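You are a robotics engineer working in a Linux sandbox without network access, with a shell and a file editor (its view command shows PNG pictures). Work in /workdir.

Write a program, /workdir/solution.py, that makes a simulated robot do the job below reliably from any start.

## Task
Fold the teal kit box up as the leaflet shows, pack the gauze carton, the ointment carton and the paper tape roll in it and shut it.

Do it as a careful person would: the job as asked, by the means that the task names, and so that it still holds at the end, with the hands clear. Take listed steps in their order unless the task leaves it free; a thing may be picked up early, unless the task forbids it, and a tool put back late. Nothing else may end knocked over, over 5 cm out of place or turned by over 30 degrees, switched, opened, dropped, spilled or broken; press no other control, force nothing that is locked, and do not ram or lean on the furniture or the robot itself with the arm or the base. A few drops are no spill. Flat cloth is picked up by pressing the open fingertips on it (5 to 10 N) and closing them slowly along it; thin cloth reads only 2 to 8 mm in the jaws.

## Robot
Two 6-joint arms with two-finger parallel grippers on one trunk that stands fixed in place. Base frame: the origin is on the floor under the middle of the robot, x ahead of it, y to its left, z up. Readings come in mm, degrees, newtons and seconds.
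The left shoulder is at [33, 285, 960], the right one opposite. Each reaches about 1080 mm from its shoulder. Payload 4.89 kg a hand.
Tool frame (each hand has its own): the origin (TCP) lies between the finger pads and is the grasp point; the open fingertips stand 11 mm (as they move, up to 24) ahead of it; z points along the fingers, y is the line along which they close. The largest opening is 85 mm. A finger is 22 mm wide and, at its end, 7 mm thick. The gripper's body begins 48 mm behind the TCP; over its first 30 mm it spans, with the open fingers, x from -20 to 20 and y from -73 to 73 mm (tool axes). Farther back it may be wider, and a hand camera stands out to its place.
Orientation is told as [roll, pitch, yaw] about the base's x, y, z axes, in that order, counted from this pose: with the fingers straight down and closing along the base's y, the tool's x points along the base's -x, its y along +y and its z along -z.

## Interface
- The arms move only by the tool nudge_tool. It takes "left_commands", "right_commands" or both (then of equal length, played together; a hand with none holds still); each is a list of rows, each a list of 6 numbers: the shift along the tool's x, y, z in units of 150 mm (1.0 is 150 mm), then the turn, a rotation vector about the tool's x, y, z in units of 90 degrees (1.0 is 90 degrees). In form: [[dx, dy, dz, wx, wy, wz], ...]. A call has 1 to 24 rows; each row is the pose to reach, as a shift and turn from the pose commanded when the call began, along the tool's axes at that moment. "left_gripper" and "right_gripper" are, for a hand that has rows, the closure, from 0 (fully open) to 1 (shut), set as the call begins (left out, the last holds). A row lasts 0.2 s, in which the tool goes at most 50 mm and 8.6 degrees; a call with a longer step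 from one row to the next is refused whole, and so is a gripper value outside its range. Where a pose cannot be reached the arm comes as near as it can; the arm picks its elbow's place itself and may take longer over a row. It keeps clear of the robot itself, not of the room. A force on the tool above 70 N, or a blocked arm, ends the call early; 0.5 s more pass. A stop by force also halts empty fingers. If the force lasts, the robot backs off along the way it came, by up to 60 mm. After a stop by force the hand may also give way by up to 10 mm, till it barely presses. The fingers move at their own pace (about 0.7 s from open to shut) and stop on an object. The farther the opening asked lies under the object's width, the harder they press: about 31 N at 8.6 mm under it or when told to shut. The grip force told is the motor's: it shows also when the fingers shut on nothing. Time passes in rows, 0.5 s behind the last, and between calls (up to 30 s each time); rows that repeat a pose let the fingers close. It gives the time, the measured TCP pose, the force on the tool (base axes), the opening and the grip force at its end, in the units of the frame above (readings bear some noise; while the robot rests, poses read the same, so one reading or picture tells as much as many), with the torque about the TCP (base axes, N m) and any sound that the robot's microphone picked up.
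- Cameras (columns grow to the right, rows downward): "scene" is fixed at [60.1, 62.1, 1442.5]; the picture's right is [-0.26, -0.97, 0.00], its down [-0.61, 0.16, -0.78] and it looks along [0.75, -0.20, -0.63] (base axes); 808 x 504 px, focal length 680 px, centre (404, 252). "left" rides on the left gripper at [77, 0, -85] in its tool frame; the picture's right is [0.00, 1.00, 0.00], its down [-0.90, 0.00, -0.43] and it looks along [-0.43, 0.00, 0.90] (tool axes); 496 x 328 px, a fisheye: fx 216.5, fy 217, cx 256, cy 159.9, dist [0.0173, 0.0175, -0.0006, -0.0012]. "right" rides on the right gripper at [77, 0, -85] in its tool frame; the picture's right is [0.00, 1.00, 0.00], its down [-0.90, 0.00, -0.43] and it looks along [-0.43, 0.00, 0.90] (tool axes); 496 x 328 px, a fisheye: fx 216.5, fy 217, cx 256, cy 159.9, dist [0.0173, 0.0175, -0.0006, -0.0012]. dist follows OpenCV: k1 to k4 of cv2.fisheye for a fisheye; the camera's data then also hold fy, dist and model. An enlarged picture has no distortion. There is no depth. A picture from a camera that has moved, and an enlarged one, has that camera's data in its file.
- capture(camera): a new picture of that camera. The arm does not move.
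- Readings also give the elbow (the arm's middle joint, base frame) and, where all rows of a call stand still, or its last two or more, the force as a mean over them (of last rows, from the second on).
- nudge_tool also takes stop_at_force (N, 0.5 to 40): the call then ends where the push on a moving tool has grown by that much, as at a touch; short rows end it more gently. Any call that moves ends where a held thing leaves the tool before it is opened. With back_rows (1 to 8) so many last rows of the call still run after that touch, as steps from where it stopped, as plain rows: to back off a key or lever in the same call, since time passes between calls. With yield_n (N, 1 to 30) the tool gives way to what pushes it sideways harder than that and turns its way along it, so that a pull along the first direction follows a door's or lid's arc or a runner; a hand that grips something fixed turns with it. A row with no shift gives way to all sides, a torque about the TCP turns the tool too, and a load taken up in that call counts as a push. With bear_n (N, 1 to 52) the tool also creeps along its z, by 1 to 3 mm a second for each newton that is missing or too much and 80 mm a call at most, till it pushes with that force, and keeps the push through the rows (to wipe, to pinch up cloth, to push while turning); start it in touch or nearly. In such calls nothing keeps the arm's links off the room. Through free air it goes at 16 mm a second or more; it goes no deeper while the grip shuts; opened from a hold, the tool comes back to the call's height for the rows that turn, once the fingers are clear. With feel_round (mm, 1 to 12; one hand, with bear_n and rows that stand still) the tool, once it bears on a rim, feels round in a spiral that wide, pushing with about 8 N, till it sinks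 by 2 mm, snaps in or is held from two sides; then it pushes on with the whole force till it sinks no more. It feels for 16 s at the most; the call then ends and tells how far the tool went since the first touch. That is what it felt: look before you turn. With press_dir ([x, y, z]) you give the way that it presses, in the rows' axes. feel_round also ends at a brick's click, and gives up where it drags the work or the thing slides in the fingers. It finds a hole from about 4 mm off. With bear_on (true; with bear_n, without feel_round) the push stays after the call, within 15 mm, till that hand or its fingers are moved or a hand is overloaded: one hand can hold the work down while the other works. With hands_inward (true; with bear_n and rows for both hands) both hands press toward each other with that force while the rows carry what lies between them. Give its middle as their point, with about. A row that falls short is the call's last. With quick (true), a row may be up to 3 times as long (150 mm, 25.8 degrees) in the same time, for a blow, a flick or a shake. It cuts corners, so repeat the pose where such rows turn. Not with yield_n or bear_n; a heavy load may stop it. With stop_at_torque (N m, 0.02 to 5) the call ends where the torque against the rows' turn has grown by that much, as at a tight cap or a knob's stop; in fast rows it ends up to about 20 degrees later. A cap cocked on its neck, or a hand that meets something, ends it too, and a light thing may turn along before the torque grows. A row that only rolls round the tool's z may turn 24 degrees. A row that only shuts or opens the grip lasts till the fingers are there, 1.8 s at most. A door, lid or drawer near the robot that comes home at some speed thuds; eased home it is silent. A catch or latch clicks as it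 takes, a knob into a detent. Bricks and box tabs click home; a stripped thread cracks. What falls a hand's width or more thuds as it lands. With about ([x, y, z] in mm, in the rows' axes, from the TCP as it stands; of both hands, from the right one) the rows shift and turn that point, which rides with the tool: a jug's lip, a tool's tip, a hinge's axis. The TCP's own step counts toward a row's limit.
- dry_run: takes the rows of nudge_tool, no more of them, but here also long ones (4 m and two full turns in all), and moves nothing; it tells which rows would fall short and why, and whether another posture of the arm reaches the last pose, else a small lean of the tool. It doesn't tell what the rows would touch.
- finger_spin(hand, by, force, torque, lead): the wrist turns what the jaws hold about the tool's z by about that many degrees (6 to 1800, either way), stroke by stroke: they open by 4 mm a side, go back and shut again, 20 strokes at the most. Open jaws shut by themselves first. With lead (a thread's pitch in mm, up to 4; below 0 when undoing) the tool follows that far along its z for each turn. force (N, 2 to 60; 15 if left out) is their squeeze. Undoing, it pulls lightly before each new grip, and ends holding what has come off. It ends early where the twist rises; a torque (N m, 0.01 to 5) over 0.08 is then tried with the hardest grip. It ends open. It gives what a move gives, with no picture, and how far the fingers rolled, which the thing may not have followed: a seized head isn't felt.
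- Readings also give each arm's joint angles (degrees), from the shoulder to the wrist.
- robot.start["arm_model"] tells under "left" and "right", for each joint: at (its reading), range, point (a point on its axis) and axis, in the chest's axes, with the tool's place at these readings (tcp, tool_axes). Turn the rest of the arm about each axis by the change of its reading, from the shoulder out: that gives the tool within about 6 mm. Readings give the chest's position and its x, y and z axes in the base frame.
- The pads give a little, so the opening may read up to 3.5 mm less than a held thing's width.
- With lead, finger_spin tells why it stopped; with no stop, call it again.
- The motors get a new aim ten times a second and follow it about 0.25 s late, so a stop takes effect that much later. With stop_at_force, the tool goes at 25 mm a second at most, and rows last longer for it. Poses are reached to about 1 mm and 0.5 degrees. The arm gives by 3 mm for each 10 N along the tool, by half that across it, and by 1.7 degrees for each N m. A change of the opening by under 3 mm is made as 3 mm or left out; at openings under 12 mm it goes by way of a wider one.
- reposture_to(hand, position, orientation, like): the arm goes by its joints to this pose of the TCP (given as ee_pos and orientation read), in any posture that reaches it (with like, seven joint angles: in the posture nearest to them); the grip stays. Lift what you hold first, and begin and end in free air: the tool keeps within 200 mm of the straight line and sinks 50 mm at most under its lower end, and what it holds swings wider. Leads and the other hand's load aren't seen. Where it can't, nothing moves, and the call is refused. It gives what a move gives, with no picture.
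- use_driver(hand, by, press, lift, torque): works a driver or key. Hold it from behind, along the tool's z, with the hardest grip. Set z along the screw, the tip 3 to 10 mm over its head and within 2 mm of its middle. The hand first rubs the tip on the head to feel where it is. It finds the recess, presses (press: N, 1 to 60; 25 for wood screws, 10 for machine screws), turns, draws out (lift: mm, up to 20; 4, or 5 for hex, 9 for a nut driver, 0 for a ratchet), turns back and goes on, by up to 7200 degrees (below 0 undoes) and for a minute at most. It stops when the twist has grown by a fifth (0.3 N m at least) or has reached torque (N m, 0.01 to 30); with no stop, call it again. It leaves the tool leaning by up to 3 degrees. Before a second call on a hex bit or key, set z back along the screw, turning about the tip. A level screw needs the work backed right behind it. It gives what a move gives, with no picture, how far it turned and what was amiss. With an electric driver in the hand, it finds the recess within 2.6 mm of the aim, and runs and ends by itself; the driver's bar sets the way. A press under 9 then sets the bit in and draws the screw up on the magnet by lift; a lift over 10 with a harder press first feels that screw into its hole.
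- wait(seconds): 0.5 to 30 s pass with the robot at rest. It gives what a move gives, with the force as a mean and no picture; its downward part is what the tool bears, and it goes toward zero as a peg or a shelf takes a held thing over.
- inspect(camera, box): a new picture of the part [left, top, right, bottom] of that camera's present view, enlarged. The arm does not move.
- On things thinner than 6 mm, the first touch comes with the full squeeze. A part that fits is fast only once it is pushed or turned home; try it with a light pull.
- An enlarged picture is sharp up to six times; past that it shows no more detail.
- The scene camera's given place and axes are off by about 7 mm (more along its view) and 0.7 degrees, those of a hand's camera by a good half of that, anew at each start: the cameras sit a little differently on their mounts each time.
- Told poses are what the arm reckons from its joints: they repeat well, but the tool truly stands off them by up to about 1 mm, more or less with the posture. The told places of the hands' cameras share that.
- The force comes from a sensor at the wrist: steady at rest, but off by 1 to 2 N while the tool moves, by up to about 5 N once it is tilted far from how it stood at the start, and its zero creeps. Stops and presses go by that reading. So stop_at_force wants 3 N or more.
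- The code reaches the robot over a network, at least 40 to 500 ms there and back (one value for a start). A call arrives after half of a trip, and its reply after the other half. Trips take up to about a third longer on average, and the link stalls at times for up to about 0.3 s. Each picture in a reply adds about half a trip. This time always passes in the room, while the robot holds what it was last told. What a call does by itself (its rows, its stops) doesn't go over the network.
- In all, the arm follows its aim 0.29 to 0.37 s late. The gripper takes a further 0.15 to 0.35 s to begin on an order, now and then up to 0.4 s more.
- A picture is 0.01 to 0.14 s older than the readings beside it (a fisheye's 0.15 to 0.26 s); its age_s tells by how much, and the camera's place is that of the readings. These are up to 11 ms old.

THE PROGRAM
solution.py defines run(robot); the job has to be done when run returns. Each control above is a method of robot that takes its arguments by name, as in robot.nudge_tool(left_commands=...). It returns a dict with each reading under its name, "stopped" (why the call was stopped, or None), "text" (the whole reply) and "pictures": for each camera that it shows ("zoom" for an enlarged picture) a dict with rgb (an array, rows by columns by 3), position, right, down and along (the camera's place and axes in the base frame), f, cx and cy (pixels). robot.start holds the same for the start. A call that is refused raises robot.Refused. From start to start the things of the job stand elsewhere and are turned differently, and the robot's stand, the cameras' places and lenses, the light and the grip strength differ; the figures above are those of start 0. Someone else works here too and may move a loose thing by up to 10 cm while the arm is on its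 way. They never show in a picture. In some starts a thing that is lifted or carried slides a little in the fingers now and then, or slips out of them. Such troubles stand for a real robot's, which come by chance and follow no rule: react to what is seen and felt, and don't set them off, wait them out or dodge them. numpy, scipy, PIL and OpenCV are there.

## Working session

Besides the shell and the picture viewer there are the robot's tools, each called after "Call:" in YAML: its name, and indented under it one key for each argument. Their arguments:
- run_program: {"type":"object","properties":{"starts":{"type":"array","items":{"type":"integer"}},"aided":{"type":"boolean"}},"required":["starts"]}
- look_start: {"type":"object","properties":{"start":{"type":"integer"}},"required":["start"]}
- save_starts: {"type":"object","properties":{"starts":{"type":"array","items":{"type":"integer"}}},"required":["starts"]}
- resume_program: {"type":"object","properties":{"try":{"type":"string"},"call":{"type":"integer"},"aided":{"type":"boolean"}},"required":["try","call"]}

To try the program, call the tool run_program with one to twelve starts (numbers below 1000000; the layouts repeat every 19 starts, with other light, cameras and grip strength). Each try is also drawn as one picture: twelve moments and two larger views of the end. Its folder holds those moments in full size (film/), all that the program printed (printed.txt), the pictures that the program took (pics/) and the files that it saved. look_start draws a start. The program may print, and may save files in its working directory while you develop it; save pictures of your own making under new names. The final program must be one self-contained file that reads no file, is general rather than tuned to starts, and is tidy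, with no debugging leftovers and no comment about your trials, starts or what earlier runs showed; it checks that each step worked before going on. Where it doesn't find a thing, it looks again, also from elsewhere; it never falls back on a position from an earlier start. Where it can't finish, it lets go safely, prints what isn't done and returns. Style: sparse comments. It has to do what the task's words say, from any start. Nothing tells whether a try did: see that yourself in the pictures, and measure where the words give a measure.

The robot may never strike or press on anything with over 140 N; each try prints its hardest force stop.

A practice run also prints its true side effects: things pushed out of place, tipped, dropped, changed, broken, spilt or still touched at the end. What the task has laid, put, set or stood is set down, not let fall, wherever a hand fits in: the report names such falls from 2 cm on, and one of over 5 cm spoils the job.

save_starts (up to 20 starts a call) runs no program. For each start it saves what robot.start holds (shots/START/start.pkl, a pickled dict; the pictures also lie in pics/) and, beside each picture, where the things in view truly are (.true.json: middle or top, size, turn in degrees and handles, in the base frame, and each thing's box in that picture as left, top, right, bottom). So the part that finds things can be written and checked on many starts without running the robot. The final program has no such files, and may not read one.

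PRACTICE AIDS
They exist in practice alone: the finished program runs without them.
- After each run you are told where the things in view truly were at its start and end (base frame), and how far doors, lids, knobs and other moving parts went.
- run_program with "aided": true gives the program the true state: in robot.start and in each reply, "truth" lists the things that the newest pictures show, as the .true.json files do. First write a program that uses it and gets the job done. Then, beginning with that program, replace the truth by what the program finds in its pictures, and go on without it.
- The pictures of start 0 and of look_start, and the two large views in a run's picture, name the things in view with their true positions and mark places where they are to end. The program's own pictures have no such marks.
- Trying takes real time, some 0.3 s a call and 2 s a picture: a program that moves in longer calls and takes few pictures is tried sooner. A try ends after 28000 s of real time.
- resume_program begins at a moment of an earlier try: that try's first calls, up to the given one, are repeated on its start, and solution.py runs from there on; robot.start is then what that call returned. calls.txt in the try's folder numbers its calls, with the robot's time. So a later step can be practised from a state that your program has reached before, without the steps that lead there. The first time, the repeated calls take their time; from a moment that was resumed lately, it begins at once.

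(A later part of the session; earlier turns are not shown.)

```bash
cd /workdir && wc -l sol/*.py && cat sol/p8_job.py
```

```text
   108 sol/d_hooks.py
   190 sol/p1_geom.py
   120 sol/p2_arm.py
   251 sol/p3_view.py
   160 sol/p4_room.py
   233 sol/p5_rig.py
   399 sol/p6_ways.py
   226 sol/p7_bench.py
   488 sol/p8_job.py
  2175 total
# ---------------------------------------------------------------- the job

# How far a crease is bent at first, and between which angles it should come to rest.
BENDS = {'side': (154, 85, 92), 'ear': (154, 88, 104), 'wing': (166, 92, 106), 'flap': (112, 52, 68)}
SPRING = 0.6  # the share of a bend that stays after it has been held for a while
EARS = ('far front ear', 'near front ear', 'far back ear', 'near back ear')
TRAY_STEPS = ('far side', 'near side', *EARS, 'front', 'inner')
LID_STEPS = ('back', 'far wing', 'near wing', 'flap')
STEPS = (*TRAY_STEPS, *LID_STEPS, 'lid')
AT_REST = {'side': 88, 'ear': 93, 'front': 48, 'inner': 97, 'back': 34, 'wing': 98, 'flap': 60, 'lid': 92}
SPRUNG = [dict(front=front, top=top, inner=0.6 * top) for front in (40, 46, 52) for top in (0, 15, 30, 44, 51, 58)]
TRAY_PLACES = {
    GAUZE: [(x, y, 2 * SKIN, yaw, 0) for x in (-38, -30) for y in (-20, -10) for yaw in range(0, 360, 90)],
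    OINTMENT: [(x, y, 2 * SKIN, yaw, abs(x) / 20) for x in (-22, -8, 8, 22) for y in (44, 48) for yaw in (0, 180)],
    TAPE: [(x, y, 2 * SKIN, yaw, 0) for x in (32, 40, 48) for y in (-26, -18, -10) for yaw in range(0, 360, 30)],
}


def kind(name):
    return name.split()[-1]


def ways_for(name, angles, bend=None):
    """The ways of the working and of the helping hand for the step that folds this panel."""
    bend = bend or BENDS.get(kind(name), (90,))[0]
    x, y = np.sign(PANELS[name].corners[0, :2])
    if name == 'lid':
        return shut_ways(angles), guide_ways(angles)
    if name != 'back':
        angles = angles | {'back': 0, 'lid': 0}
    if name == 'inner':
        return roll_ways(angles), press_ways(on_card((0, 25, 0), (0, 42, 1)), swept(angles, 'front', 90))
    if kind(name) in ('side', 'wing'):
        y = 0 if kind(name) == 'side' else 204
        worker = flip_ways(angles, name, bend, y)
        if x < 0 and angles[name] < 45:
            return worker, seesaw_ways(angles, name, bend, y)
        spots = (0, y, 0), (-20 * x, y, 1)
    elif kind(name) == 'ear':
        worker, spots = ear_ways(angles, name, bend), ((-10 * x, -20 * y, 0), (-35 * x, -35 * y, 1.5))
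    else:
        worker = lift_ways(angles, name, bend)
        spots = ((0, 215, 0), (-10, 190, 1)) if name == 'flap' else ((10, 5 * y, 0), (0, -22 * y, 1))
    return worker, press_ways(on_card(*spots), swept(angles, name, bend))


def after(name, angles):
    """How the hinges usually stand after the step that folds this panel."""
    more = {'side': dict.fromkeys(family(name)[1:], -26), 'wing': {'back': 4, 'lid': 0},
            'inner': dict.fromkeys(('front', 'near side', 'far side', *EARS[:2]), 90) | {'top': 83},
            'lid': {'back': 88, 'flap': 87}}
    return angles | {name: AT_REST[kind(name)]} | more.get(kind(name), {})


class Job(Bench):
    def __init__(self, robot):
        super().__init__(robot)
        self.stations, self.coming = {}, []
        self.bends = {k: bend for k, (bend, _, _) in BENDS.items()}

    def station(self, along, direction):
        """The box's pose at a place along the table's edge, with its lid away from the robot or toward it."""
        return self.table @ frame(np.diag([1, direction, 1]), (-EDGE, along, 0))

    def direction(self, T):
        return np.sign(T[:3, 1] @ self.table[:3, 1])

    def along(self, T):
        return apply(np.linalg.inv(self.table), T[:3, 3])[1]

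    def step_costs(self, name, angles, direction, places):
        """How hard a step is at and around each of these places."""
        ways, walls = ways_for(name, angles), self.walls()[:4]
        costs = np.full(len(places), NEVER)
        for k, along in enumerate(places):
            T = self.station(along, direction)
            low, high = np.sort(apply(np.linalg.inv(self.table) @ T, [-177 * Y, 300 * Y])[:, 1])
            if low > self.ends[0] - 50 and high < self.ends[1] - 15:
                costs[k] = choose(T, walls, *ways, keep=40)[0] + 2 * len(self.in_the_way([T]))
        if costs.min() >= NEVER:
            raise NoWay(f'no place on the table suits the step for the {name}')
        padded = np.pad(np.minimum(costs, costs.min() + 40), 1, constant_values=costs.min() + 40)
        return np.convolve(padded, [0.3, 0.4, 0.3], 'valid') + NEVER * (costs >= NEVER)

    def plan_stations(self):
        """For each step, the place along the edge where the arms do it easily, with few moves in between."""
        places = np.arange(self.ends[0] + 100, self.ends[1] - 180, 22.0)
        moving = 14 * (places[:, None] != places) + np.abs(places[:, None] - places) / 60
        totals, angles, choices = np.abs(places - self.along(self.box.T)) / 60, Box(np.eye(4)).angles, []
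        for name in STEPS:
            direction = self.direction(self.box.T) if name in TRAY_STEPS else 1
            choices.append((name, direction, (totals + moving).argmin(1)))
            totals = (totals + moving).min(1) + self.step_costs(name, angles, direction, places)
            angles = after(name, angles)
        best = totals.argmin()
        for name, direction, came_from in reversed(choices):
            self.stations[name], best = self.station(places[best], direction), came_from[best]
        stops = [self.box.T] + [self.stations[name] for name in STEPS]
        self.coming = [T for start, goal in zip(stops, stops[1:]) if not np.allclose(start, goal)
                       for T in self.way_between(start, goal)]

    def way_between(self, start, goal):
        """The box's poses from one place to another; it turns round with its lid toward the leaflet."""
        inverse, middle = np.linalg.inv(self.table), 113 * Y
        first, last = inverse @ start, inverse @ goal
        turn = wrap(heading(first[:3, 1]) - heading(last[:3, 1]) - 60) + 60
        inward = apply(inverse, self.leaflet[:3, 3])[0] + 235 + EDGE
        poses = []
        for t in np.linspace(0, 1, 8 + int(abs(turn) / 10))[1:]:
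            bulge = np.sin(np.radians((1 - t) * turn)) - (1 - t) * np.sin(np.radians(turn))
            place = (1 - t) * apply(first, middle) + t * apply(last, middle) + inward * bulge * X
            poses.append(self.table @ frame(rot((1 - t) * turn * Z) @ last[:3, :3], place) @ frame(p=-middle))
        return poses

    def room_at(self, points, poses):
        """How far points of the table stay from the flat blank at these poses."""
        return clearance(np.asarray(points)[:, None], np.zeros(1), [b for T in poses for b in moved_blocks(T, card({}))])

    def in_the_way(self, poses, margin=30.0):
        return [name for name, pose in self.seen().items()
                if self.room_at(apply(pose, item_balls(name)[:, :3] * [1, 1, 0]), poses).min() < 10 + margin]

    def clear_way(self, poses):
        """Sets aside the items that the box would meet at these poses."""
        for name in self.in_the_way(poses, margin=15):
            self.sight(name)
            if name in self.in_the_way(poses, margin=15):
                self.shift_item(name, self.table, self.free_places(name, poses + self.coming), [])

    def is_at(self, goal, across, along):
        """Whether the box is that near to this pose, across the table's edge and along it."""
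        marks = [(0, -130, 0), (0, 290, 0)]
        off = (apply(self.box.T, marks) - apply(goal, marks)) @ self.table[:3, :2]
        return (np.abs(off) < (across, along)).all()

    def slide(self, goal):
        """Brings the box to this pose, unless it is near enough."""
        if np.linalg.det(goal @ self.box.T) < 0:
            self.box = self.box.mirrored()
        if self.is_at(goal, 7, 16):
            return
        for _ in range(12):
            poses = self.way_between(self.box.T, goal)
            self.clear_way(poses)
            if self.is_rolled():
                self.carry(poses)
            else:
                self.drag(goal)
            if self.is_at(goal, 4.5, 12):
                return
        raise Failed('the box could not be slid to its place')

    def drag(self, goal):
        """Slides the blank toward this pose with a finger on its base and one on its lid."""
        distance, angle = gap(self.box.T, goal)
        share = min(1.1, 110 / max(distance, 1), 22 / max(angle, 1))
        strokes = [blend(np.eye(4), np.linalg.inv(self.box.T) @ goal, t * share) for t in np.linspace(0, 1, 6)[1:]]
        ways = []
        for y, inward in ((-40, 40), (232, -40)):
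            spots = [(x, y + d, abs(x) / 15 + abs(d) / 15) for x in (0, -35, -70) for d in (0, inward)
                     if apply(np.linalg.inv(self.table) @ self.box.T, (x, y + d, 0))[0] < -20]
            if not spots:
                raise NoWay('the blank hangs too far over the edge')
            ways.append(press_ways(on_card(*spots[:2]), card(self.box.angles), strokes=strokes))
        first, first_stages, second, second_stages = self.approach(*ways)
        stages = {first: first_stages, second: second_stages}
        depths = self.press({h: s[1][0] for h, s in stages.items()}, force=10)
        self.rig.move({h: [shifted(pose, -depths[h] * Z) for pose in s[2]] for h, s in stages.items()}, step=8, rest=2)
        self.lift_off(HANDS)
        self.box = Box(self.box.T @ blend(np.eye(4), strokes[-1], 0.9), self.box.angles)
        self.locate()

    def carry(self, poses):
        """Slides the tray by its front wall through these poses, or through the first of them that are in reach."""
        rig = self.rig
        for count in (len(poses), len(poses) * 2 // 3, len(poses) // 3):
            motions = [np.linalg.inv(self.box.T) @ T for T in poses[:count]]
            ways = carry_ways(motions)
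            if choose(self.box.T, self.walls(), ways)[1]:
                break
        hand, (_, down, way) = self.approach(ways)
        rig.move({hand: down}, step=14, rest=2)
        rig.grip(hand, 4)
        rig.move({hand: way}, step=12, turn=4, rest=2)
        rig.grip(hand, 35)
        self.lift_off([hand])
        self.box = Box(self.box.T @ motions[-1], self.box.angles)
        self.locate()

    def crease(self, name):
        """Bends a panel past its angle and holds it there, so that it springs back to where it should stand."""
        _, low, high = BENDS[kind(name)]
        if self.box.angles[name] < low:
            self.fold(name, self.bends[kind(name)], hold=10)
            missing = (low + high) / 2 - self.box.angles[name]
            if missing < 0.4 * low:
                self.bends[kind(name)] = min(self.bends[kind(name)] + np.clip(missing / SPRING, -10, 14), 174)
        return self.box.angles[name] >= low

    def raise_wall(self, name):
        self.fold(name, 90)
        return self.box.angles[name] > 20

    def fold(self, name, bend, hold=0):
        """One hand holds the box down while the other bends a panel and lets it go again."""
        rig, angles = self.rig, self.box.angles
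        ways = ways_for(name, angles, bend)
        worker, (_, outside, start, up, back, out), helper, stages = self.approach(*ways)
        if ways[1].opening:
            _, down, tilted, flat, off = stages
            rig.move({helper: down}, rest=1)
            rig.move({helper: tilted, worker: outside}, turn=3, rest=1)
            rig.move({worker: start}, step=8, rest=1)
            rig.move({helper: flat}, turn=3, rest=1)
        else:
            self.press({helper: stages[1][0]})
            rig.move({worker: outside}, step=18, rest=1)
            rig.move({worker: start})
            off = stages[0]
        rig.move({worker: up}, step=6, rest=1)
        if hold:
            rig.wait(hold)
        rig.move({worker: back})
        rig.move({worker: out}, step=15)
        rig.move({helper: off}, step=15, rest=2)
        rig.trail = []
        self.box = Box(self.box.T, after(name, angles))
        self.locate([name] + [n for n in family(name)[1:] if kind(n) == 'ear'], sweep(name, range(-30, 126, 5)))

    def lay_lid_flat(self):
        """The wings and the flap can only be worked on a lid that lies on the table."""
        if self.lid_height() > 22:
            holding = press_ways(on_card((0, -10, 0), (0, 15, 1)), card(self.box.angles))
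            worker, (above, down), helper, stages = self.approach(lower_ways(self.box.angles), holding)
            self.press({helper: stages[1][0]})
            self.rig.move({worker: [*down, shifted(down[-1], -2 * Z)]}, step=8, rest=1)
            self.rig.wait(8)
            self.rig.move({worker: above}, step=15)
            self.lift_off([helper])
            self.box = self.box.moved(angles={'back': 4, 'lid': 0})
            self.locate(['back', 'lid'], sweep('back', range(0, 41, 4)))
        return self.lid_height() < 30

    def lid_height(self):
        return apply(panel_frame('lid', self.box.angles), 204 * Y)[2]

    def roll_over(self):
        """Rolls the inner wall over the ears and presses its tabs into their slots."""
        rig = self.rig
        if not self.is_rolled():
            worker, (_, over, down, out), helper, stages = self.approach(*ways_for('inner', self.box.angles))
            self.press({helper: stages[1][0]})
            rig.move({worker: over[0]}, step=18, rest=1)
            rig.move({worker: over}, step=6)
            for pose, (opening, _, _) in zip(down, ROLL_ARC):
                rig.move({worker: pose}, step=3, rest=1 if opening > 20 else 3, grip={worker: opening})
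            rig.move({worker: out[0]}, rest=3, grip={worker: 30})
            rig.move({worker: out})
            rig.move({helper: stages[0]}, step=15, rest=2)
            rig.trail = []
            self.box = Box(self.box.T, after('inner', self.box.angles))
            self.locate(['front'], SPRUNG)
        for x, force in ((0, 18), (-45, 22), (20, 26), (0, 34)):
            if self.is_rolled() and rig.heard.count('click') < 2:
                hand, (_, touch, _) = self.approach(press_ways([(x, -70.5, WALL_TOP, 0)], card(self.box.angles), most=8))
                self.press({hand: touch[0]}, force)
                self.lift_off([hand])
                self.locate(['front'], SPRUNG)
        return self.is_rolled()

    def is_rolled(self):
        return self.box.angles['front'] > 80 and self.box.angles['inner'] > 70

    def free_places(self, name, poses):
        """Places on the table, in its axes, that are well clear of the box at these poses and of the other things."""
        spots = grid(np.arange(-470, -50, 30), np.arange(self.ends[0] + 70, self.ends[1] - 70, 30), [0])
        points = apply(self.table, spots)
        reach = np.min([np.linalg.norm((points - ARM_BASE * MIRROR[h])[:, :2], axis=1) for h in HANDS], 0)
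        room = np.minimum(self.room_at(points, poses) - 30,
                          clearance(points[:, None] + 5 * Z, np.zeros(1), self.walls(but=name))) - SIZES[name][0] / 2
        costs = (strain(room - 10, 70) + np.maximum(reach - 780, 0) / 10
                 + np.linalg.norm(points - self.items[name][:3, 3], axis=1) / 100)
        return [(*spots[k], yaw, costs[k]) for k in np.argsort(costs)[:16] if costs[k] < NEVER for yaw in range(0, 360, 30)]

    def plan_shift(self, name, T, places, blocks):
        """The easiest way to take an item to one of the places: its grasp, the hand, and the two parts of the move."""
        pose, walls, best = self.items[name], self.walls(but=name), (NEVER, None)
        near = moved_blocks(np.linalg.inv(pose) @ self.box.T, card(self.box.angles))
        tall = [b for b in near if b[0][2, 3] + np.abs(b[0][2, :3]) @ b[1] > 8]
        for grasp in grasps(name) if places else ():
            cost = abs(grasp.lean) / 8
            if cost >= best[0]:
                continue
            take, put = grasp.taking(tall), grasp.putting(places, blocks)
            for hand in HANDS:
                taken = choose(pose, walls, take, hands=[hand])
                placed = choose(T, walls[:4] if blocks else walls, put, hands=[hand]) if taken[1] else taken
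                total = cost + taken[0] + placed[0]
                if total < best[0]:
                    best = total, (grasp, hand, (take, taken[2]), (put, placed[2]))
        if best[1] is None:
            raise NoWay(f'the arms cannot bring the {name} there')
        return best[1]

    def shift_item(self, name, T, places, blocks):
        """Picks an item up and sets it down at one of the places (x, y, z, yaw, cost) in the axes T."""
        rig = self.rig
        for _ in range(6):
            grasp, hand, (take, taking), (put, putting) = self.plan_shift(name, T, places, blocks)
            before = self.items[name]
            rig.travel({hand: in_room(before, take.make(*taking)[0][0])}, self.obstacles(), {hand: take.opening})
            arrived = rig.target[hand]
            self.sight(name)
            if max(gap(before, self.items[name])) > 12 or max(gap(arrived, rig.target[hand])) > 1:
                continue
            try:
                self.take(hand, grasp, *(in_room(self.items[name], stage) for stage in take.make(*taking)[1:]))
                self.items[name] = None
                self.put(hand, grasp, *(in_room(T, stage) for stage in put.make(*putting)))
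            except Slipped:
                self.items[name] = frame(before[:3, :3], [*rig.pose(hand)[:2, 3], before[2, 3]])
                rig.load[hand] = ()
                rig.grip(hand, max(rig.opening[hand], grasp.width + 8))
                self.lift_off([hand])
                self.sight(name)
                continue
            except Failed:
                self.items[name] = before
                raise
            self.items[name] = in_room(T, frame(rot(putting[3] * Z), putting[:3]))
            return self.sight(name)
        raise Failed(f'the {name} could not be moved')

    def take(self, hand, grasp, down, up):
        rig = self.rig
        rig.move({hand: down[:2]}, step=15, rest=1)
        if rig.move({hand: down[2]}, step=5, stop_at_force=6):
            raise Slipped('the fingers met something on their way down')
        for opening in (grasp.width + 6, *np.arange(grasp.width - 2.5, grasp.width - 14, -3.5)):
            rig.grip(hand, opening)
            if rig.holds(hand) and opening < grasp.width:
                break
        rig.load[hand] = grasp.load
        rig.move({hand: up}, step=10, rest=2)
        if not rig.holds(hand):
            raise Slipped('the fingers are empty')

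    def put(self, hand, grasp, above, down, up):
        rig = self.rig
        rig.travel({hand: above[0]}, self.obstacles(), step=25)
        if not rig.holds(hand):
            raise Slipped('the fingers are empty')
        rig.move({hand: down[1]}, rest=2)
        rig.move({hand: shifted(down[2], -1.5 * Z)}, step=2.5, stop_at_force=4)
        rig.load[hand] = ()
        rig.grip(hand, grasp.width + 8)
        rig.trail = []
        rig.move({hand: up}, step=12, rest=2)
        rig.trail = []

    def packed(self, name):
        """Whether an item lies in the tray, clear of the places that the lid's wings and flap will take."""
        rim = apply(np.linalg.inv(self.box.T) @ self.items[name], item_balls(name)[:, :3])
        return (np.abs(rim[:, 0]).max() + 10 < 80) and rim[:, 1].min() - 10 > -58 and rim[:, 1].max() + 10 < 72

    def pack(self, name):
        if self.items[name] is None:
            self.sight(name)
        if not self.packed(name):
            others = [item_block(n, np.linalg.inv(self.box.T) @ pose, 1) for n, pose in self.seen().items() if n != name]
            blocks = others + card(self.box.angles, [n for n in NAMES if n not in ('base', 'back', 'lid')])
            try:
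                self.shift_item(name, self.box.T, TRAY_PLACES[name], blocks)
            except NoWay:
                self.rig.draw_back()
                lid = [(x, 190, 2 * SKIN, yaw, 0) for x in (-20, 0, 20) for yaw in range(0, 360, 30)]
                self.shift_item(name, self.box.T, lid, blocks)
            self.locate()
        return self.packed(name)

    def shut(self):
        rig = self.rig
        ways = ways_for('lid', self.box.angles)
        pusher, (_, under, up, over, flap_in, home, out), guide, (_, hold, leaning, upright, off) = self.approach(*ways)
        depth = self.press({guide: hold[0]})[guide]
        leaning, upright = ([shifted(pose, -depth * Z) for pose in stage] for stage in (leaning, upright))
        rig.move({pusher: under[0]}, step=18, rest=1)
        rig.move({pusher: under[1]})
        rig.move({pusher: up}, step=12)
        rig.move({pusher: over, guide: leaning}, rest=1)
        rig.move({pusher: flap_in, guide: upright}, step=4, turn=3, rest=1)
        rig.move({guide: off}, step=6)
        rig.move({pusher: home}, step=4, rest=2)
        rig.move({pusher: out}, step=6, rest=2)
        rig.trail = []
        self.box = Box(self.box.T, after('lid', self.box.angles))
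        self.locate(['lid', 'back'], sweep('lid', range(30, 96, 5)))
        return self.is_shut()

    def is_shut(self):
        return self.box.angles['back'] > 82 and self.box.angles['back'] + self.box.angles['lid'] > 176

    def push_in(self):
        """Pushes the shut box all the way onto the table."""
        distance = self.overhang() + 25
        if distance > 15:
            hand, (_, down, way, off) = self.approach(push_ways(distance))
            self.rig.move({hand: down}, step=15, rest=1)
            self.rig.move({hand: way}, step=6, rest=1)
            self.rig.move({hand: off})
            self.lift_off([hand])
            self.box = self.box.moved(-distance * self.box.T[:3, 0])
            self.locate(['lid'])
        return self.overhang() < 0

    def overhang(self):
        return apply(np.linalg.inv(self.table), self.box.corners(['base']))[:, 0].max()

    def persist(self, action, *names, station=None):
        """Tries a step till it has worked. After trouble the hands draw back and the box is looked for again."""
        trouble = Failed('it did not come out as it should')
        for _ in range(6):
            try:
                if station:
                    self.slide(self.stations[station])
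                if action(*names):
                    return
            except Failed as error:
                trouble = error
                self.note_trouble(error)
                self.rig.draw_back()
                self.locate()
        raise trouble

    def note_trouble(self, error):
        pass

    def prepare(self):
        self.survey()
        self.plan_stations()
        self.persist(lambda: self.clear_way(self.coming) or True)

    def fold_panel(self, name):
        if name == 'inner':
            self.persist(self.roll_over, station=name)
        elif name in ('front', 'back'):
            self.persist(self.raise_wall, name, station=name)
        else:
            self.persist(self.crease, name, station=name)
        if name in LID_STEPS:
            self.persist(self.lay_lid_flat)

    def put_in(self, name):
        self.persist(self.pack, name, station='lid')

    def close(self):
        self.persist(self.shut, station='lid')
        self.persist(self.push_in)
        if not self.is_shut():
            raise Failed('the lid has come up again')

    def let_go(self):
        """Takes both hands well clear of the box."""
        self.rig.draw_back()
        if self.leaflet is not None:
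            self.park(HANDS)


def run(robot):
    job = Job(robot)
    steps = [('finding the things', job.prepare)]
    steps += [(f'folding the {name} panel', job.fold_panel, name) for name in STEPS[:-1]]
    steps += [(f'packing the {name}', job.put_in, name) for name in SIZES]
    steps += [('shutting the box', job.close)]
    try:
        while steps:
            _, action, *names = steps[0]
            action(*names)
            steps.pop(0)
        print('The box is folded, packed and shut.')
    except (Failed, robot.Refused) as trouble:
        print(f"Stopped: {trouble}. Not done: {', '.join(step[0] for step in steps)}.")
    try:
        job.let_go()
    except (Failed, robot.Refused) as trouble:
        print(f'The hands could not go to rest: {trouble}.')
```

```bash
cd /workdir && cat sol/p7_bench.py && cat sol/d_hooks.py && cat mk.py && cat /tmp/code.txt
```

```text
# ---------------------------------------------------------------- knowing where things are

TYPICAL_HEIGHT = 740.0  # of a table; a first guess only
TABLE_DEPTH = 550.0


class Bench:
    """The table with the box and the items on it, as last seen."""

    def __init__(self, robot):
        self.rig = Rig(robot)
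        self.box = self.table = self.ends = self.leaflet = None
        self.items = {}

    def survey(self):
        rig = self.rig
        views = list(rig.first_view.values())
        self.find_blank(views)
        self.find_room(views)
        for hand in HANDS:
            rig.grip(hand, 0)
        for hand in HANDS:
            self.park([OTHER[hand]])
            views += self.look_round(hand, apply(self.box.T, 55 * Y), (400, 400, 400, 260))
        self.park(HANDS)
        views += [rig.look('scene'), rig.look('scene', self.box.corners()) or rig.look('scene')]
        self.box = fit_box(self.box, views, cameras=rig.errors, height=20)[0]
        self.find_room(views)
        self.feel_height()
        self.box = fit_box(self.box, views, reaches=(3, 2, 1.5), cameras=rig.errors)[0]
        self.find_room(views)

    def find_blank(self, views):
        for _ in range(2):
            for view in views:
                middle = teal_patch(view, TYPICAL_HEIGHT)
                if middle is None:
                    continue
                for error in self.rig.errors.values():
                    error[:] = 0
                box = search_box(Box(frame(p=middle)), views, 110, range(0, 360, 8))
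                self.box = fit_box(box, views, reaches=(20, 12, 8, 5, 3, 2), cameras=self.rig.errors, height=20)[0]
                found, total = support(self.box, views, reach=4)
                if found > max(80, 0.5 * total):
                    return
            self.rig.move({h: shifted(self.rig.target[h], 80 * Z) for h in HANDS}, step=25, rest=2)
            views[:] = [self.rig.look(camera) for camera in self.rig.errors]
        raise Failed('the flat box was not found')

    def find_room(self, views):
        self.table = find_edge(self.box, views)
        if self.box.T[:3, 0] @ self.table[:3, 0] < 0:
            self.box = self.box.mirrored()
        self.leaflet = find_leaflet(self.table, views)
        for name in SIZES:
            self.items[name] = find_item(name, views, self.table, *self.raster())
        things = [self.box.corners()] + [pose[:3, 3] + [[-20], [20]] * self.table[:3, 1] for pose in self.seen().values()]
        self.ends = find_ends(self.table, views, np.vstack(things))

    def raster(self):
        return np.arange(-TABLE_DEPTH - 20, 60, 3.0), np.arange(-640, 640, 3.0)

    def seen(self):
        return {name: pose for name, pose in self.items.items() if pose is not None}

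    def walls(self, margin=0.0, but=None):
        """What the arms keep away from, other than the table's top and the box."""
        T, end = self.table, self.ends[1]
        return [block(T, (-900, -2000, -700), (margin - TABLE_DEPTH, 2000, 1500)),
                block(T, (-900, -2000, 230 - margin), (margin - TABLE_DEPTH + 70, 2000, 380 + margin)),
                block(T, (-900, end - margin / 2, -700), (1500, end + 300, 1500)),
                block(self.leaflet, (0, -LEAFLET[1] / 2 - 8, -40), (LEAFLET[0] + 5, LEAFLET[1] / 2 + 8, 9 + margin))
                ] + [item_block(name, pose, -10) for name, pose in self.seen().items() if name != but]

    def obstacles(self, margin=0.0):
        top = block(self.table, (-TABLE_DEPTH, self.ends[0] - 100, -60), (0, self.ends[1], margin))
        return self.walls(margin) + [top] + moved_blocks(self.box.T, card(self.box.angles))

    def park(self, hands):
        """Takes hands to rest, where there is a free way."""
        for hand in hands:
            for blocks in (self.obstacles(margin=40), self.obstacles()):
                with contextlib.suppress(NoWay):
                    self.rig.travel({hand: rest_pose(hand, blocks)}, blocks)
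                    break

    def look_round(self, hand, target, distances):
        """Pictures of a place from poses that differ as much as they can."""
        rig, poses, views = self.rig, [self.rig.target[hand]], []
        for distance in distances:
            ways = look_ways(target, distance)
            costs, choices, _, _ = ways.rated(hand, np.eye(4), self.obstacles(margin=40), 300)
            easy = [ways.make(*choice)[0][0] for cost, choice in zip(costs, choices) if cost < costs[0] + 6]
            easy = [pose for pose in easy if abs(joints(hand, pose)[5]) < 120]
            if easy:
                poses.append(max(easy, key=lambda P: min(gap(P, Q)[1] + 100 * np.linalg.norm(P[:3, 2] - Q[:3, 2])
                                                         for Q in poses[-2:])))
        for pose in sorted(poses[1:], key=lambda P: joints(hand, P)[5]):
            try:
                rig.travel({hand: pose}, self.obstacles(margin=40))
            except NoWay:
                continue
            views.append(rig.look(hand))
        return views

    def plan(self, worker, helper=None, T=None, but=None, hands=HANDS):
        """Chooses hands and ways. Gives the hands with a function each that tells its stages in the room."""
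        cost, hand, *choices = choose(self.box.T if T is None else T, self.walls(but=but), worker, helper, hands)
        if hand is None:
            raise NoWay('the arms cannot reach that')
        return [(h, ways, choice) for h, ways, choice in zip((hand, OTHER[hand]), (worker, helper), choices) if ways]

    def stages(self, part):
        _, ways, choice = part
        return [in_room(self.box.T, stage) for stage in ways.make(*choice)]

    def approach(self, worker, helper=None):
        """Brings the hands over the box for a move and looks again from there. Gives each hand and its stages."""
        parts, before = self.plan(worker, helper), self.box.T
        for _ in range(2):
            self.rig.travel({part[0]: self.stages(part)[0][0] for part in parts}, self.obstacles(),
                            {hand: ways.opening for hand, ways, _ in parts})
            arrived = dict(self.rig.target)
            self.locate()
            distance, angle = gap(before, self.box.T)
            if distance > 12 or angle > 4:
                raise Failed('the box has moved')
            if all(max(gap(arrived[h], self.rig.target[h])) < 1 for h in HANDS):
                break
        else:
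            self.rig.travel({part[0]: self.stages(part)[0][0] for part in parts}, self.obstacles())
        return [value for part in parts for value in (part[0], self.stages(part))]

    def pictures(self, points):
        views = [self.rig.look(camera, points) for camera in self.rig.errors]
        return [view for view in views if view]

    def locate(self, hinges=(), guesses=()):
        """Looks where the box is and how the named hinges stand, which may be as in one of the guesses."""
        for attempt in range(3):
            views = self.better_pictures(apply(self.box.T, 40 * Y)) if attempt else self.pictures(self.box.corners())
            box = fit_box(self.box, views, reaches=(10, 6, 3))[0]
            if attempt:
                found = search_box(self.box, views, 130, range(-42, 43, 6))
                found = fit_box(found, views, reaches=(20, 12, 8, 5, 3))[0]
                box = max(box, found, key=lambda tried: support(tried, views)[0])
            box = likeliest(box, views, guesses)
            loose = [name for name, angle in box.angles.items() if abs(angle) > 3 and name not in hinges]
            for name in loose if attempt else ():
                box = likeliest(box, views, sweep(name, box.angles[name] + np.arange(-40, 41, 8)))
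            box, spread = fit_box(box, views, dict.fromkeys(hinges, 15) | dict.fromkeys(loose, 2), reaches=(5, 3, 2, 1.5))
            found, total = support(box, views)
            spread = spread[:3 + len(hinges)]
            self.report(box, spread, hinges, found, total, attempt)
            if found > max(40, (0.55 if attempt else 0.65) * total) and spread[:3].max() < 0.8 and spread.max() < 2 + attempt:
                self.box = box
                return
        raise Failed('the box was not found again')

    def sight(self, name):
        """Looks where an item is: near its last place first, then all over the table."""
        last = self.items[name]
        for attempt in range(3):
            if attempt == 0 and last is not None:
                views = self.pictures(last[:3, 3] + grid(*[span(-130, 130, 65)] * 2, [0]))
                found = find_item(name, views, frame(p=last[:3, 3]), *[np.arange(-170, 170, 3.0)] * 2)
            else:
                views = self.better_pictures(apply(self.table, (-200, self.ends[attempt % 2] * 0.6, 0)))
                found = find_item(name, views, self.table, *self.raster())
            if found is not None:
                if last is not None:
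                    period = {GAUZE: 90, OINTMENT: 180, TAPE: 1e-3}[name]
                    turn = wrap(heading(found[:3, 0]) - heading(last[:3, 0]), period)
                    found = frame(rot(turn * Z) @ last[:3, :3], found[:3, 3])
                self.items[name] = found
                self.report_item(name)
                return
        raise Failed(f'the {name} was not found')

    def report_item(self, *_):
        pass

    def report(self, *_):
        pass

    def better_pictures(self, target):
        """From higher up and other sides, with the arms out of the scene camera's way."""
        rig, views = self.rig, []
        for hand in HANDS:
            self.park([OTHER[hand]])
            views += self.look_round(hand, target, (340, 300))
        self.park(HANDS)
        return views + [rig.look('scene')]

    def feel_height(self):
        """Touches the box's base to learn the table's height."""
        rig = self.rig
        (part,) = self.plan(press_ways(on_card((0, 0, 0), (-30, 0, 1)), [], most=10))
        hand, (above, touch, _) = part[0], self.stages(part)
        rig.travel({hand: above[0]}, self.obstacles())
        rig.move({hand: shifted(touch[0], 14 * Z)}, step=20, rest=2)
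        if not rig.move({hand: shifted(touch[0], -14 * Z)}, step=1.5, stop_at_force=6):
            raise Failed('the finger did not meet the box')
        rise = rig.pose(hand)[2, 3] - 0.3 - touch[0][2, 3]
        rig.move({hand: above[0]}, step=20, rest=2)
        self.box = self.box.moved(rise * Z)

    def press(self, poses, force=15.0):
        """Sets shut fingers down at these poses, and corrects their depth till they bear about that force."""
        rig = self.rig
        rig.move({h: shifted(pose, 12 * Z) for h, pose in poses.items()}, step=20, rest=3)
        idle = {h: rig.force(h)[2] for h in poses}
        depths = dict.fromkeys(poses, PRELOAD * force / 15)
        for _ in range(4):
            rig.move({h: shifted(pose, -depths[h] * Z) for h, pose in poses.items()}, step=5, rest=3, most=force + 25)
            missing = {h: force - (rig.force(h)[2] - idle[h]) for h in poses}
            if max(map(abs, missing.values())) < 3.5:
                return depths
            depths = {h: depths[h] + np.clip(0.25 * missing[h], -4, 2.5) for h in poses}
        raise Failed('a finger does not bear on the box as it should')

    def lift_off(self, hands, height=115.0):
        rig = self.rig
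        level = self.table[2, 3] + height
        rig.move({h: shifted(rig.target[h], max(level - rig.target[h][2, 3], 0) * Z) for h in hands}, step=15, rest=2)
        rig.trail = []
# ---- dev hooks
import pickle,time,traceback
np.set_printoptions(suppress=True,precision=1,linewidth=200)
TRUTH={}; LOG=open('log.txt','w',buffering=1)
def log(*a): print(*a,file=LOG)
class Spy:
    def __init__(s,r): s.r=r; s.n=0; s.start=r.start; s.take(r.start); s.Refused=r.Refused
    def take(s,d):
        t=d.get('truth') or []
        if isinstance(t,dict): t=t.get('things',t)
        for x in t: TRUTH[x['name']]=x
        return d
    def __getattr__(s,name):
        def call(**k):
            s.n+=1; d=s.take(getattr(s.r,name)(**k))
            if d.get('stopped') and 'as was asked' not in d['stopped']: log('  STOP',s.n,d['stopped'][:70])
            for l in d['text'].splitlines():
                if l.startswith('heard'): log('  ',s.n,l[:50])
            if name=='nudge_tool':
                F=[np.linalg.norm(d[h+'_force']) for h in HANDS]
                if max(F)>32: log('   force',s.n,np.array(d['left_force']),np.array(d['right_force']))
            return d
        return call
def true_angles(box):
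    near,far=('right','left') if np.linalg.det(box.T)>0 else ('left','right')
    key={'front':'front wall','top':'wall top','inner':'inner wall','back':'back wall','lid':'lid'}
    out={}
    for n in NAMES[1:]:
        k=key.get(n,n.replace('near',near).replace('far',far).replace('wing','lid wing'))
        t=TRUTH.get('teal kit box '+k) if n!='flap' else next((v for m,v in TRUTH.items() if 'flap' in m),None)
        if t and 'now' in t: out[n]=t['now']
    return out
def short(n): return ''.join(w[0] for w in n.split()) if ' ' in n else n
def _report(self,box,spread,hinges,found,total,attempt):
    t=TRUTH.get('teal kit box'); A=true_angles(box) if t else {}
    e=f"err {box.T[:2,3]-t['centre'][:2]} {wrap(heading(box.T[:3,1])-90-t['yaw']):.1f}" if t else ''
    L=np.linalg.inv(self.table)@box.T
    log(f' {self.rig.robot.n} see{attempt or ""} {L[0,3]:.0f},{L[1,3]:.0f},{wrap(heading(L[:3,0])):.1f}',e,f'{found/max(total,1):.2f}/{total} sd{spread.max():.1f}',
        *[f"{short(h)}={box.angles[h]:.0f}"+(f"({A[h]:.0f})" if h in A else '') for h in box.angles if h in hinges or (abs(A.get(h,box.angles[h])-box.angles[h])>5)])
Bench.report=_report
Job.note_trouble=lambda self,e: log(' TROUBLE',self.rig.robot.n,type(e).__name__,str(e)[:70],'in',*[f.name for f in traceback.extract_tb(e.__traceback__) if f.name!='g'][-4:])
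def _ri(self,name):
    P=self.items[name]; t=TRUTH.get(name); L=np.linalg.inv(self.box.T)@P
    log(f' {self.rig.robot.n} {name[:5]} box {L[0,3]:.0f},{L[1,3]:.0f},{wrap(heading(L[:3,0]),180):.0f}',f"err {P[:2,3]-t['centre'][:2]} {wrap(heading(P[:3,0])-t['yaw'],90):.0f} z{t['centre'][2]:.0f}" if t else '')
Bench.report_item=_ri
_pics=Bench.pictures; _better=Bench.better_pictures
def _dumping(f):
    def g(self,points):
        V=f(self,points)
        if DUMP: pickle.dump(([dict(v.__dict__,rgb=v.rgb.round().astype(np.uint8),pixels=None) for v in V],self.box.T,self.box.angles,dict(TRUTH)),open(f'v{self.rig.robot.n:03d}.pkl','wb'))
        return V
    return g
Bench.pictures=_dumping(_pics); Bench.better_pictures=_dumping(_better); DUMP=True
_plan=Bench.plan
def _planned(self,*a,**k):
    P=_plan(self,*a,**k); log('   plan',*[f'{h[0]}{[round(float(v)) for v in c]}'.replace(' ','') for h,_,c in P]); return P
Bench.plan=_planned
_ps=Job.plan_shift
def _pls(self,*a,**k):
    P=_ps(self,*a,**k); log('   plan',P[1][0],'turn',P[0].turn,'lean',P[0].lean,*[[round(float(v)) for v in c[1]] for c in P[2:]]); return P
Job.plan_shift=_pls
_st=Job.plan_stations
def _pst(self):
    inv=np.linalg.inv(self.table)
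    log('room: edge',self.table[:3,3],round(heading(self.table[:3,1]),1),'ends',np.round(self.ends),'leaflet',apply(inv,self.leaflet[:3,3]).round(),'box',apply(inv,self.box.T[:3,3]).round(),{n[0]:apply(inv,P[:3,3])[:2].round().tolist() for n,P in self.seen().items()})
    for n in self.seen(): _ri(self,n)
    _st(self); log('stations',*[f'{short(n)}:{self.along(self.stations[n]):.0f}' for n in STEPS],'d',self.direction(self.box.T))
Job.plan_stations=_pst
STATES={}
def dump(j): return dict(T=j.box.T,angles=j.box.angles,table=j.table,ends=j.ends,leaflet=j.leaflet,items=j.items,errors=j.rig.errors,bends=j.bends,stations=j.stations,coming=j.coming,opening=j.rig.opening,target=j.rig.target)
def plain(v): return {k:plain(x) for k,x in v.items()} if isinstance(v,dict) else np.round(v,5).tolist() if v is not None else None
def restore(j,d):
    j.box=Box(np.array(d['T']),d['angles']); j.table=np.array(d['table']); j.ends=d['ends']; j.leaflet=np.array(d['leaflet'])
    j.items={k:None if v is None else np.array(v) for k,v in d['items'].items()}; j.bends=d['bends']; j.rig.opening.update(d['opening'])
    j.stations={k:np.array(T) for k,T in d['stations'].items()}; j.coming=[np.array(T) for T in d['coming']]
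    for k,v in d['errors'].items(): j.rig.errors[k][:]=v
def traced(cls,name):
    f=getattr(cls,name)
    def g(self,*a,**k):
        STATES[self.rig.robot.n]=plain(dump(self)) if self.table is not None else None
        pickle.dump(STATES,open('states.pkl','wb'))
        log(f'#{self.rig.robot.n} {name}',*[x if isinstance(x,str) else round(x) for x in a if isinstance(x,(str,int,float))])
        return f(self,*a,**k)
    setattr(cls,name,g)
for _n in ('plan_stations','drag','fold','lay_lid_flat','roll_over','carry','shut','shift_item','push_in','let_go'):
    if hasattr(Job,_n): traced(Job,_n)
_run=run
def run(robot):
    r=Spy(robot); r.n+=FIRST
    try:
        if not CODE: _run(r)
        else:
            j=Job(r)
            if STATE: restore(j,STATE)
            try: exec(CODE,globals()|{'j':j,'robot':r})
            finally: STATES[r.n]=plain(dump(j)); pickle.dump(STATES,open('states.pkl','wb'))
    except Exception: print(traceback.format_exc()[-400:]); log(traceback.format_exc()); robot.capture(camera='scene')
    t=TRUTH.get('teal kit box')
    if t: log('#',r.n,'end',{short(k):round(v) for k,v in true_angles(Box(np.eye(4))).items()})
def watch(j,keys,points=None):
    """dev: after every move, log true angles, tool poses and forces in box axes"""
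    rig=j.rig; mv=rig.move; T=j.box.T; L=np.linalg.inv(T)
    def g(paths,*a,**k):
        try: return mv(paths,*a,**k)
        finally:
            rig.look('scene',apply(T,grid((-95,95),(-130,0),(0,90)) if points is None else points)); A=true_angles(j.box); tb=TRUTH['teal kit box']
            log(' w',rig.robot.n,*[f'{short(k)}{A.get(k,-99):.0f}' for k in keys],*[f"{h[0]}{apply(L@rig.pose(h),(0,0,tip_lead(rig.width(h)))).round().astype(int).tolist()}F{(rig.force(h)@T[:3,:3]).round().astype(int).tolist()}w{rig.width(h):.0f}/{rig.reading[h+'_grip_force']:.0f}".replace(' ','') for h in (paths or HANDS)],'box',apply(L,tb['centre'])[:2].round(),round(wrap(tb['yaw']+90-heading(T[:3,1]))))
    rig.move=g
import sys,glob,pickle
# mk.py ["stmt;;stmt" [RUN CALL]]  -> solution.py with dev hooks
s=''.join(open(p).read() for p in sorted(glob.glob('sol/p[1-8]*.py')))+open('sol/d_hooks.py').read()
s+=f"\nCODE={(sys.argv[1].replace(';;',chr(10)) if len(sys.argv)>1 else '')!r}\n"
if len(sys.argv)>2:
    S=pickle.load(open(sorted(glob.glob(f'runs/{sys.argv[2]}*/states.pkl'))[0],'rb')); s+=f'STATE={S[int(sys.argv[3])]!r}\nFIRST={sys.argv[3]}\n'
else: s+='STATE=None\nFIRST=0\n'
open('solution.py','w').write(s)
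ap=j.approach
def ap2(*a):
    r=ap(*a); watch(j,['front','top','inner','near front ear','far front ear']); j.approach=ap; return r
j.approach=ap2; j.locate0=j.locate
def loc(*a):
    j.locate0(*a)
    if a: raise SystemError
j.locate=loc
try: j.roll_over()
except SystemError: pass
```

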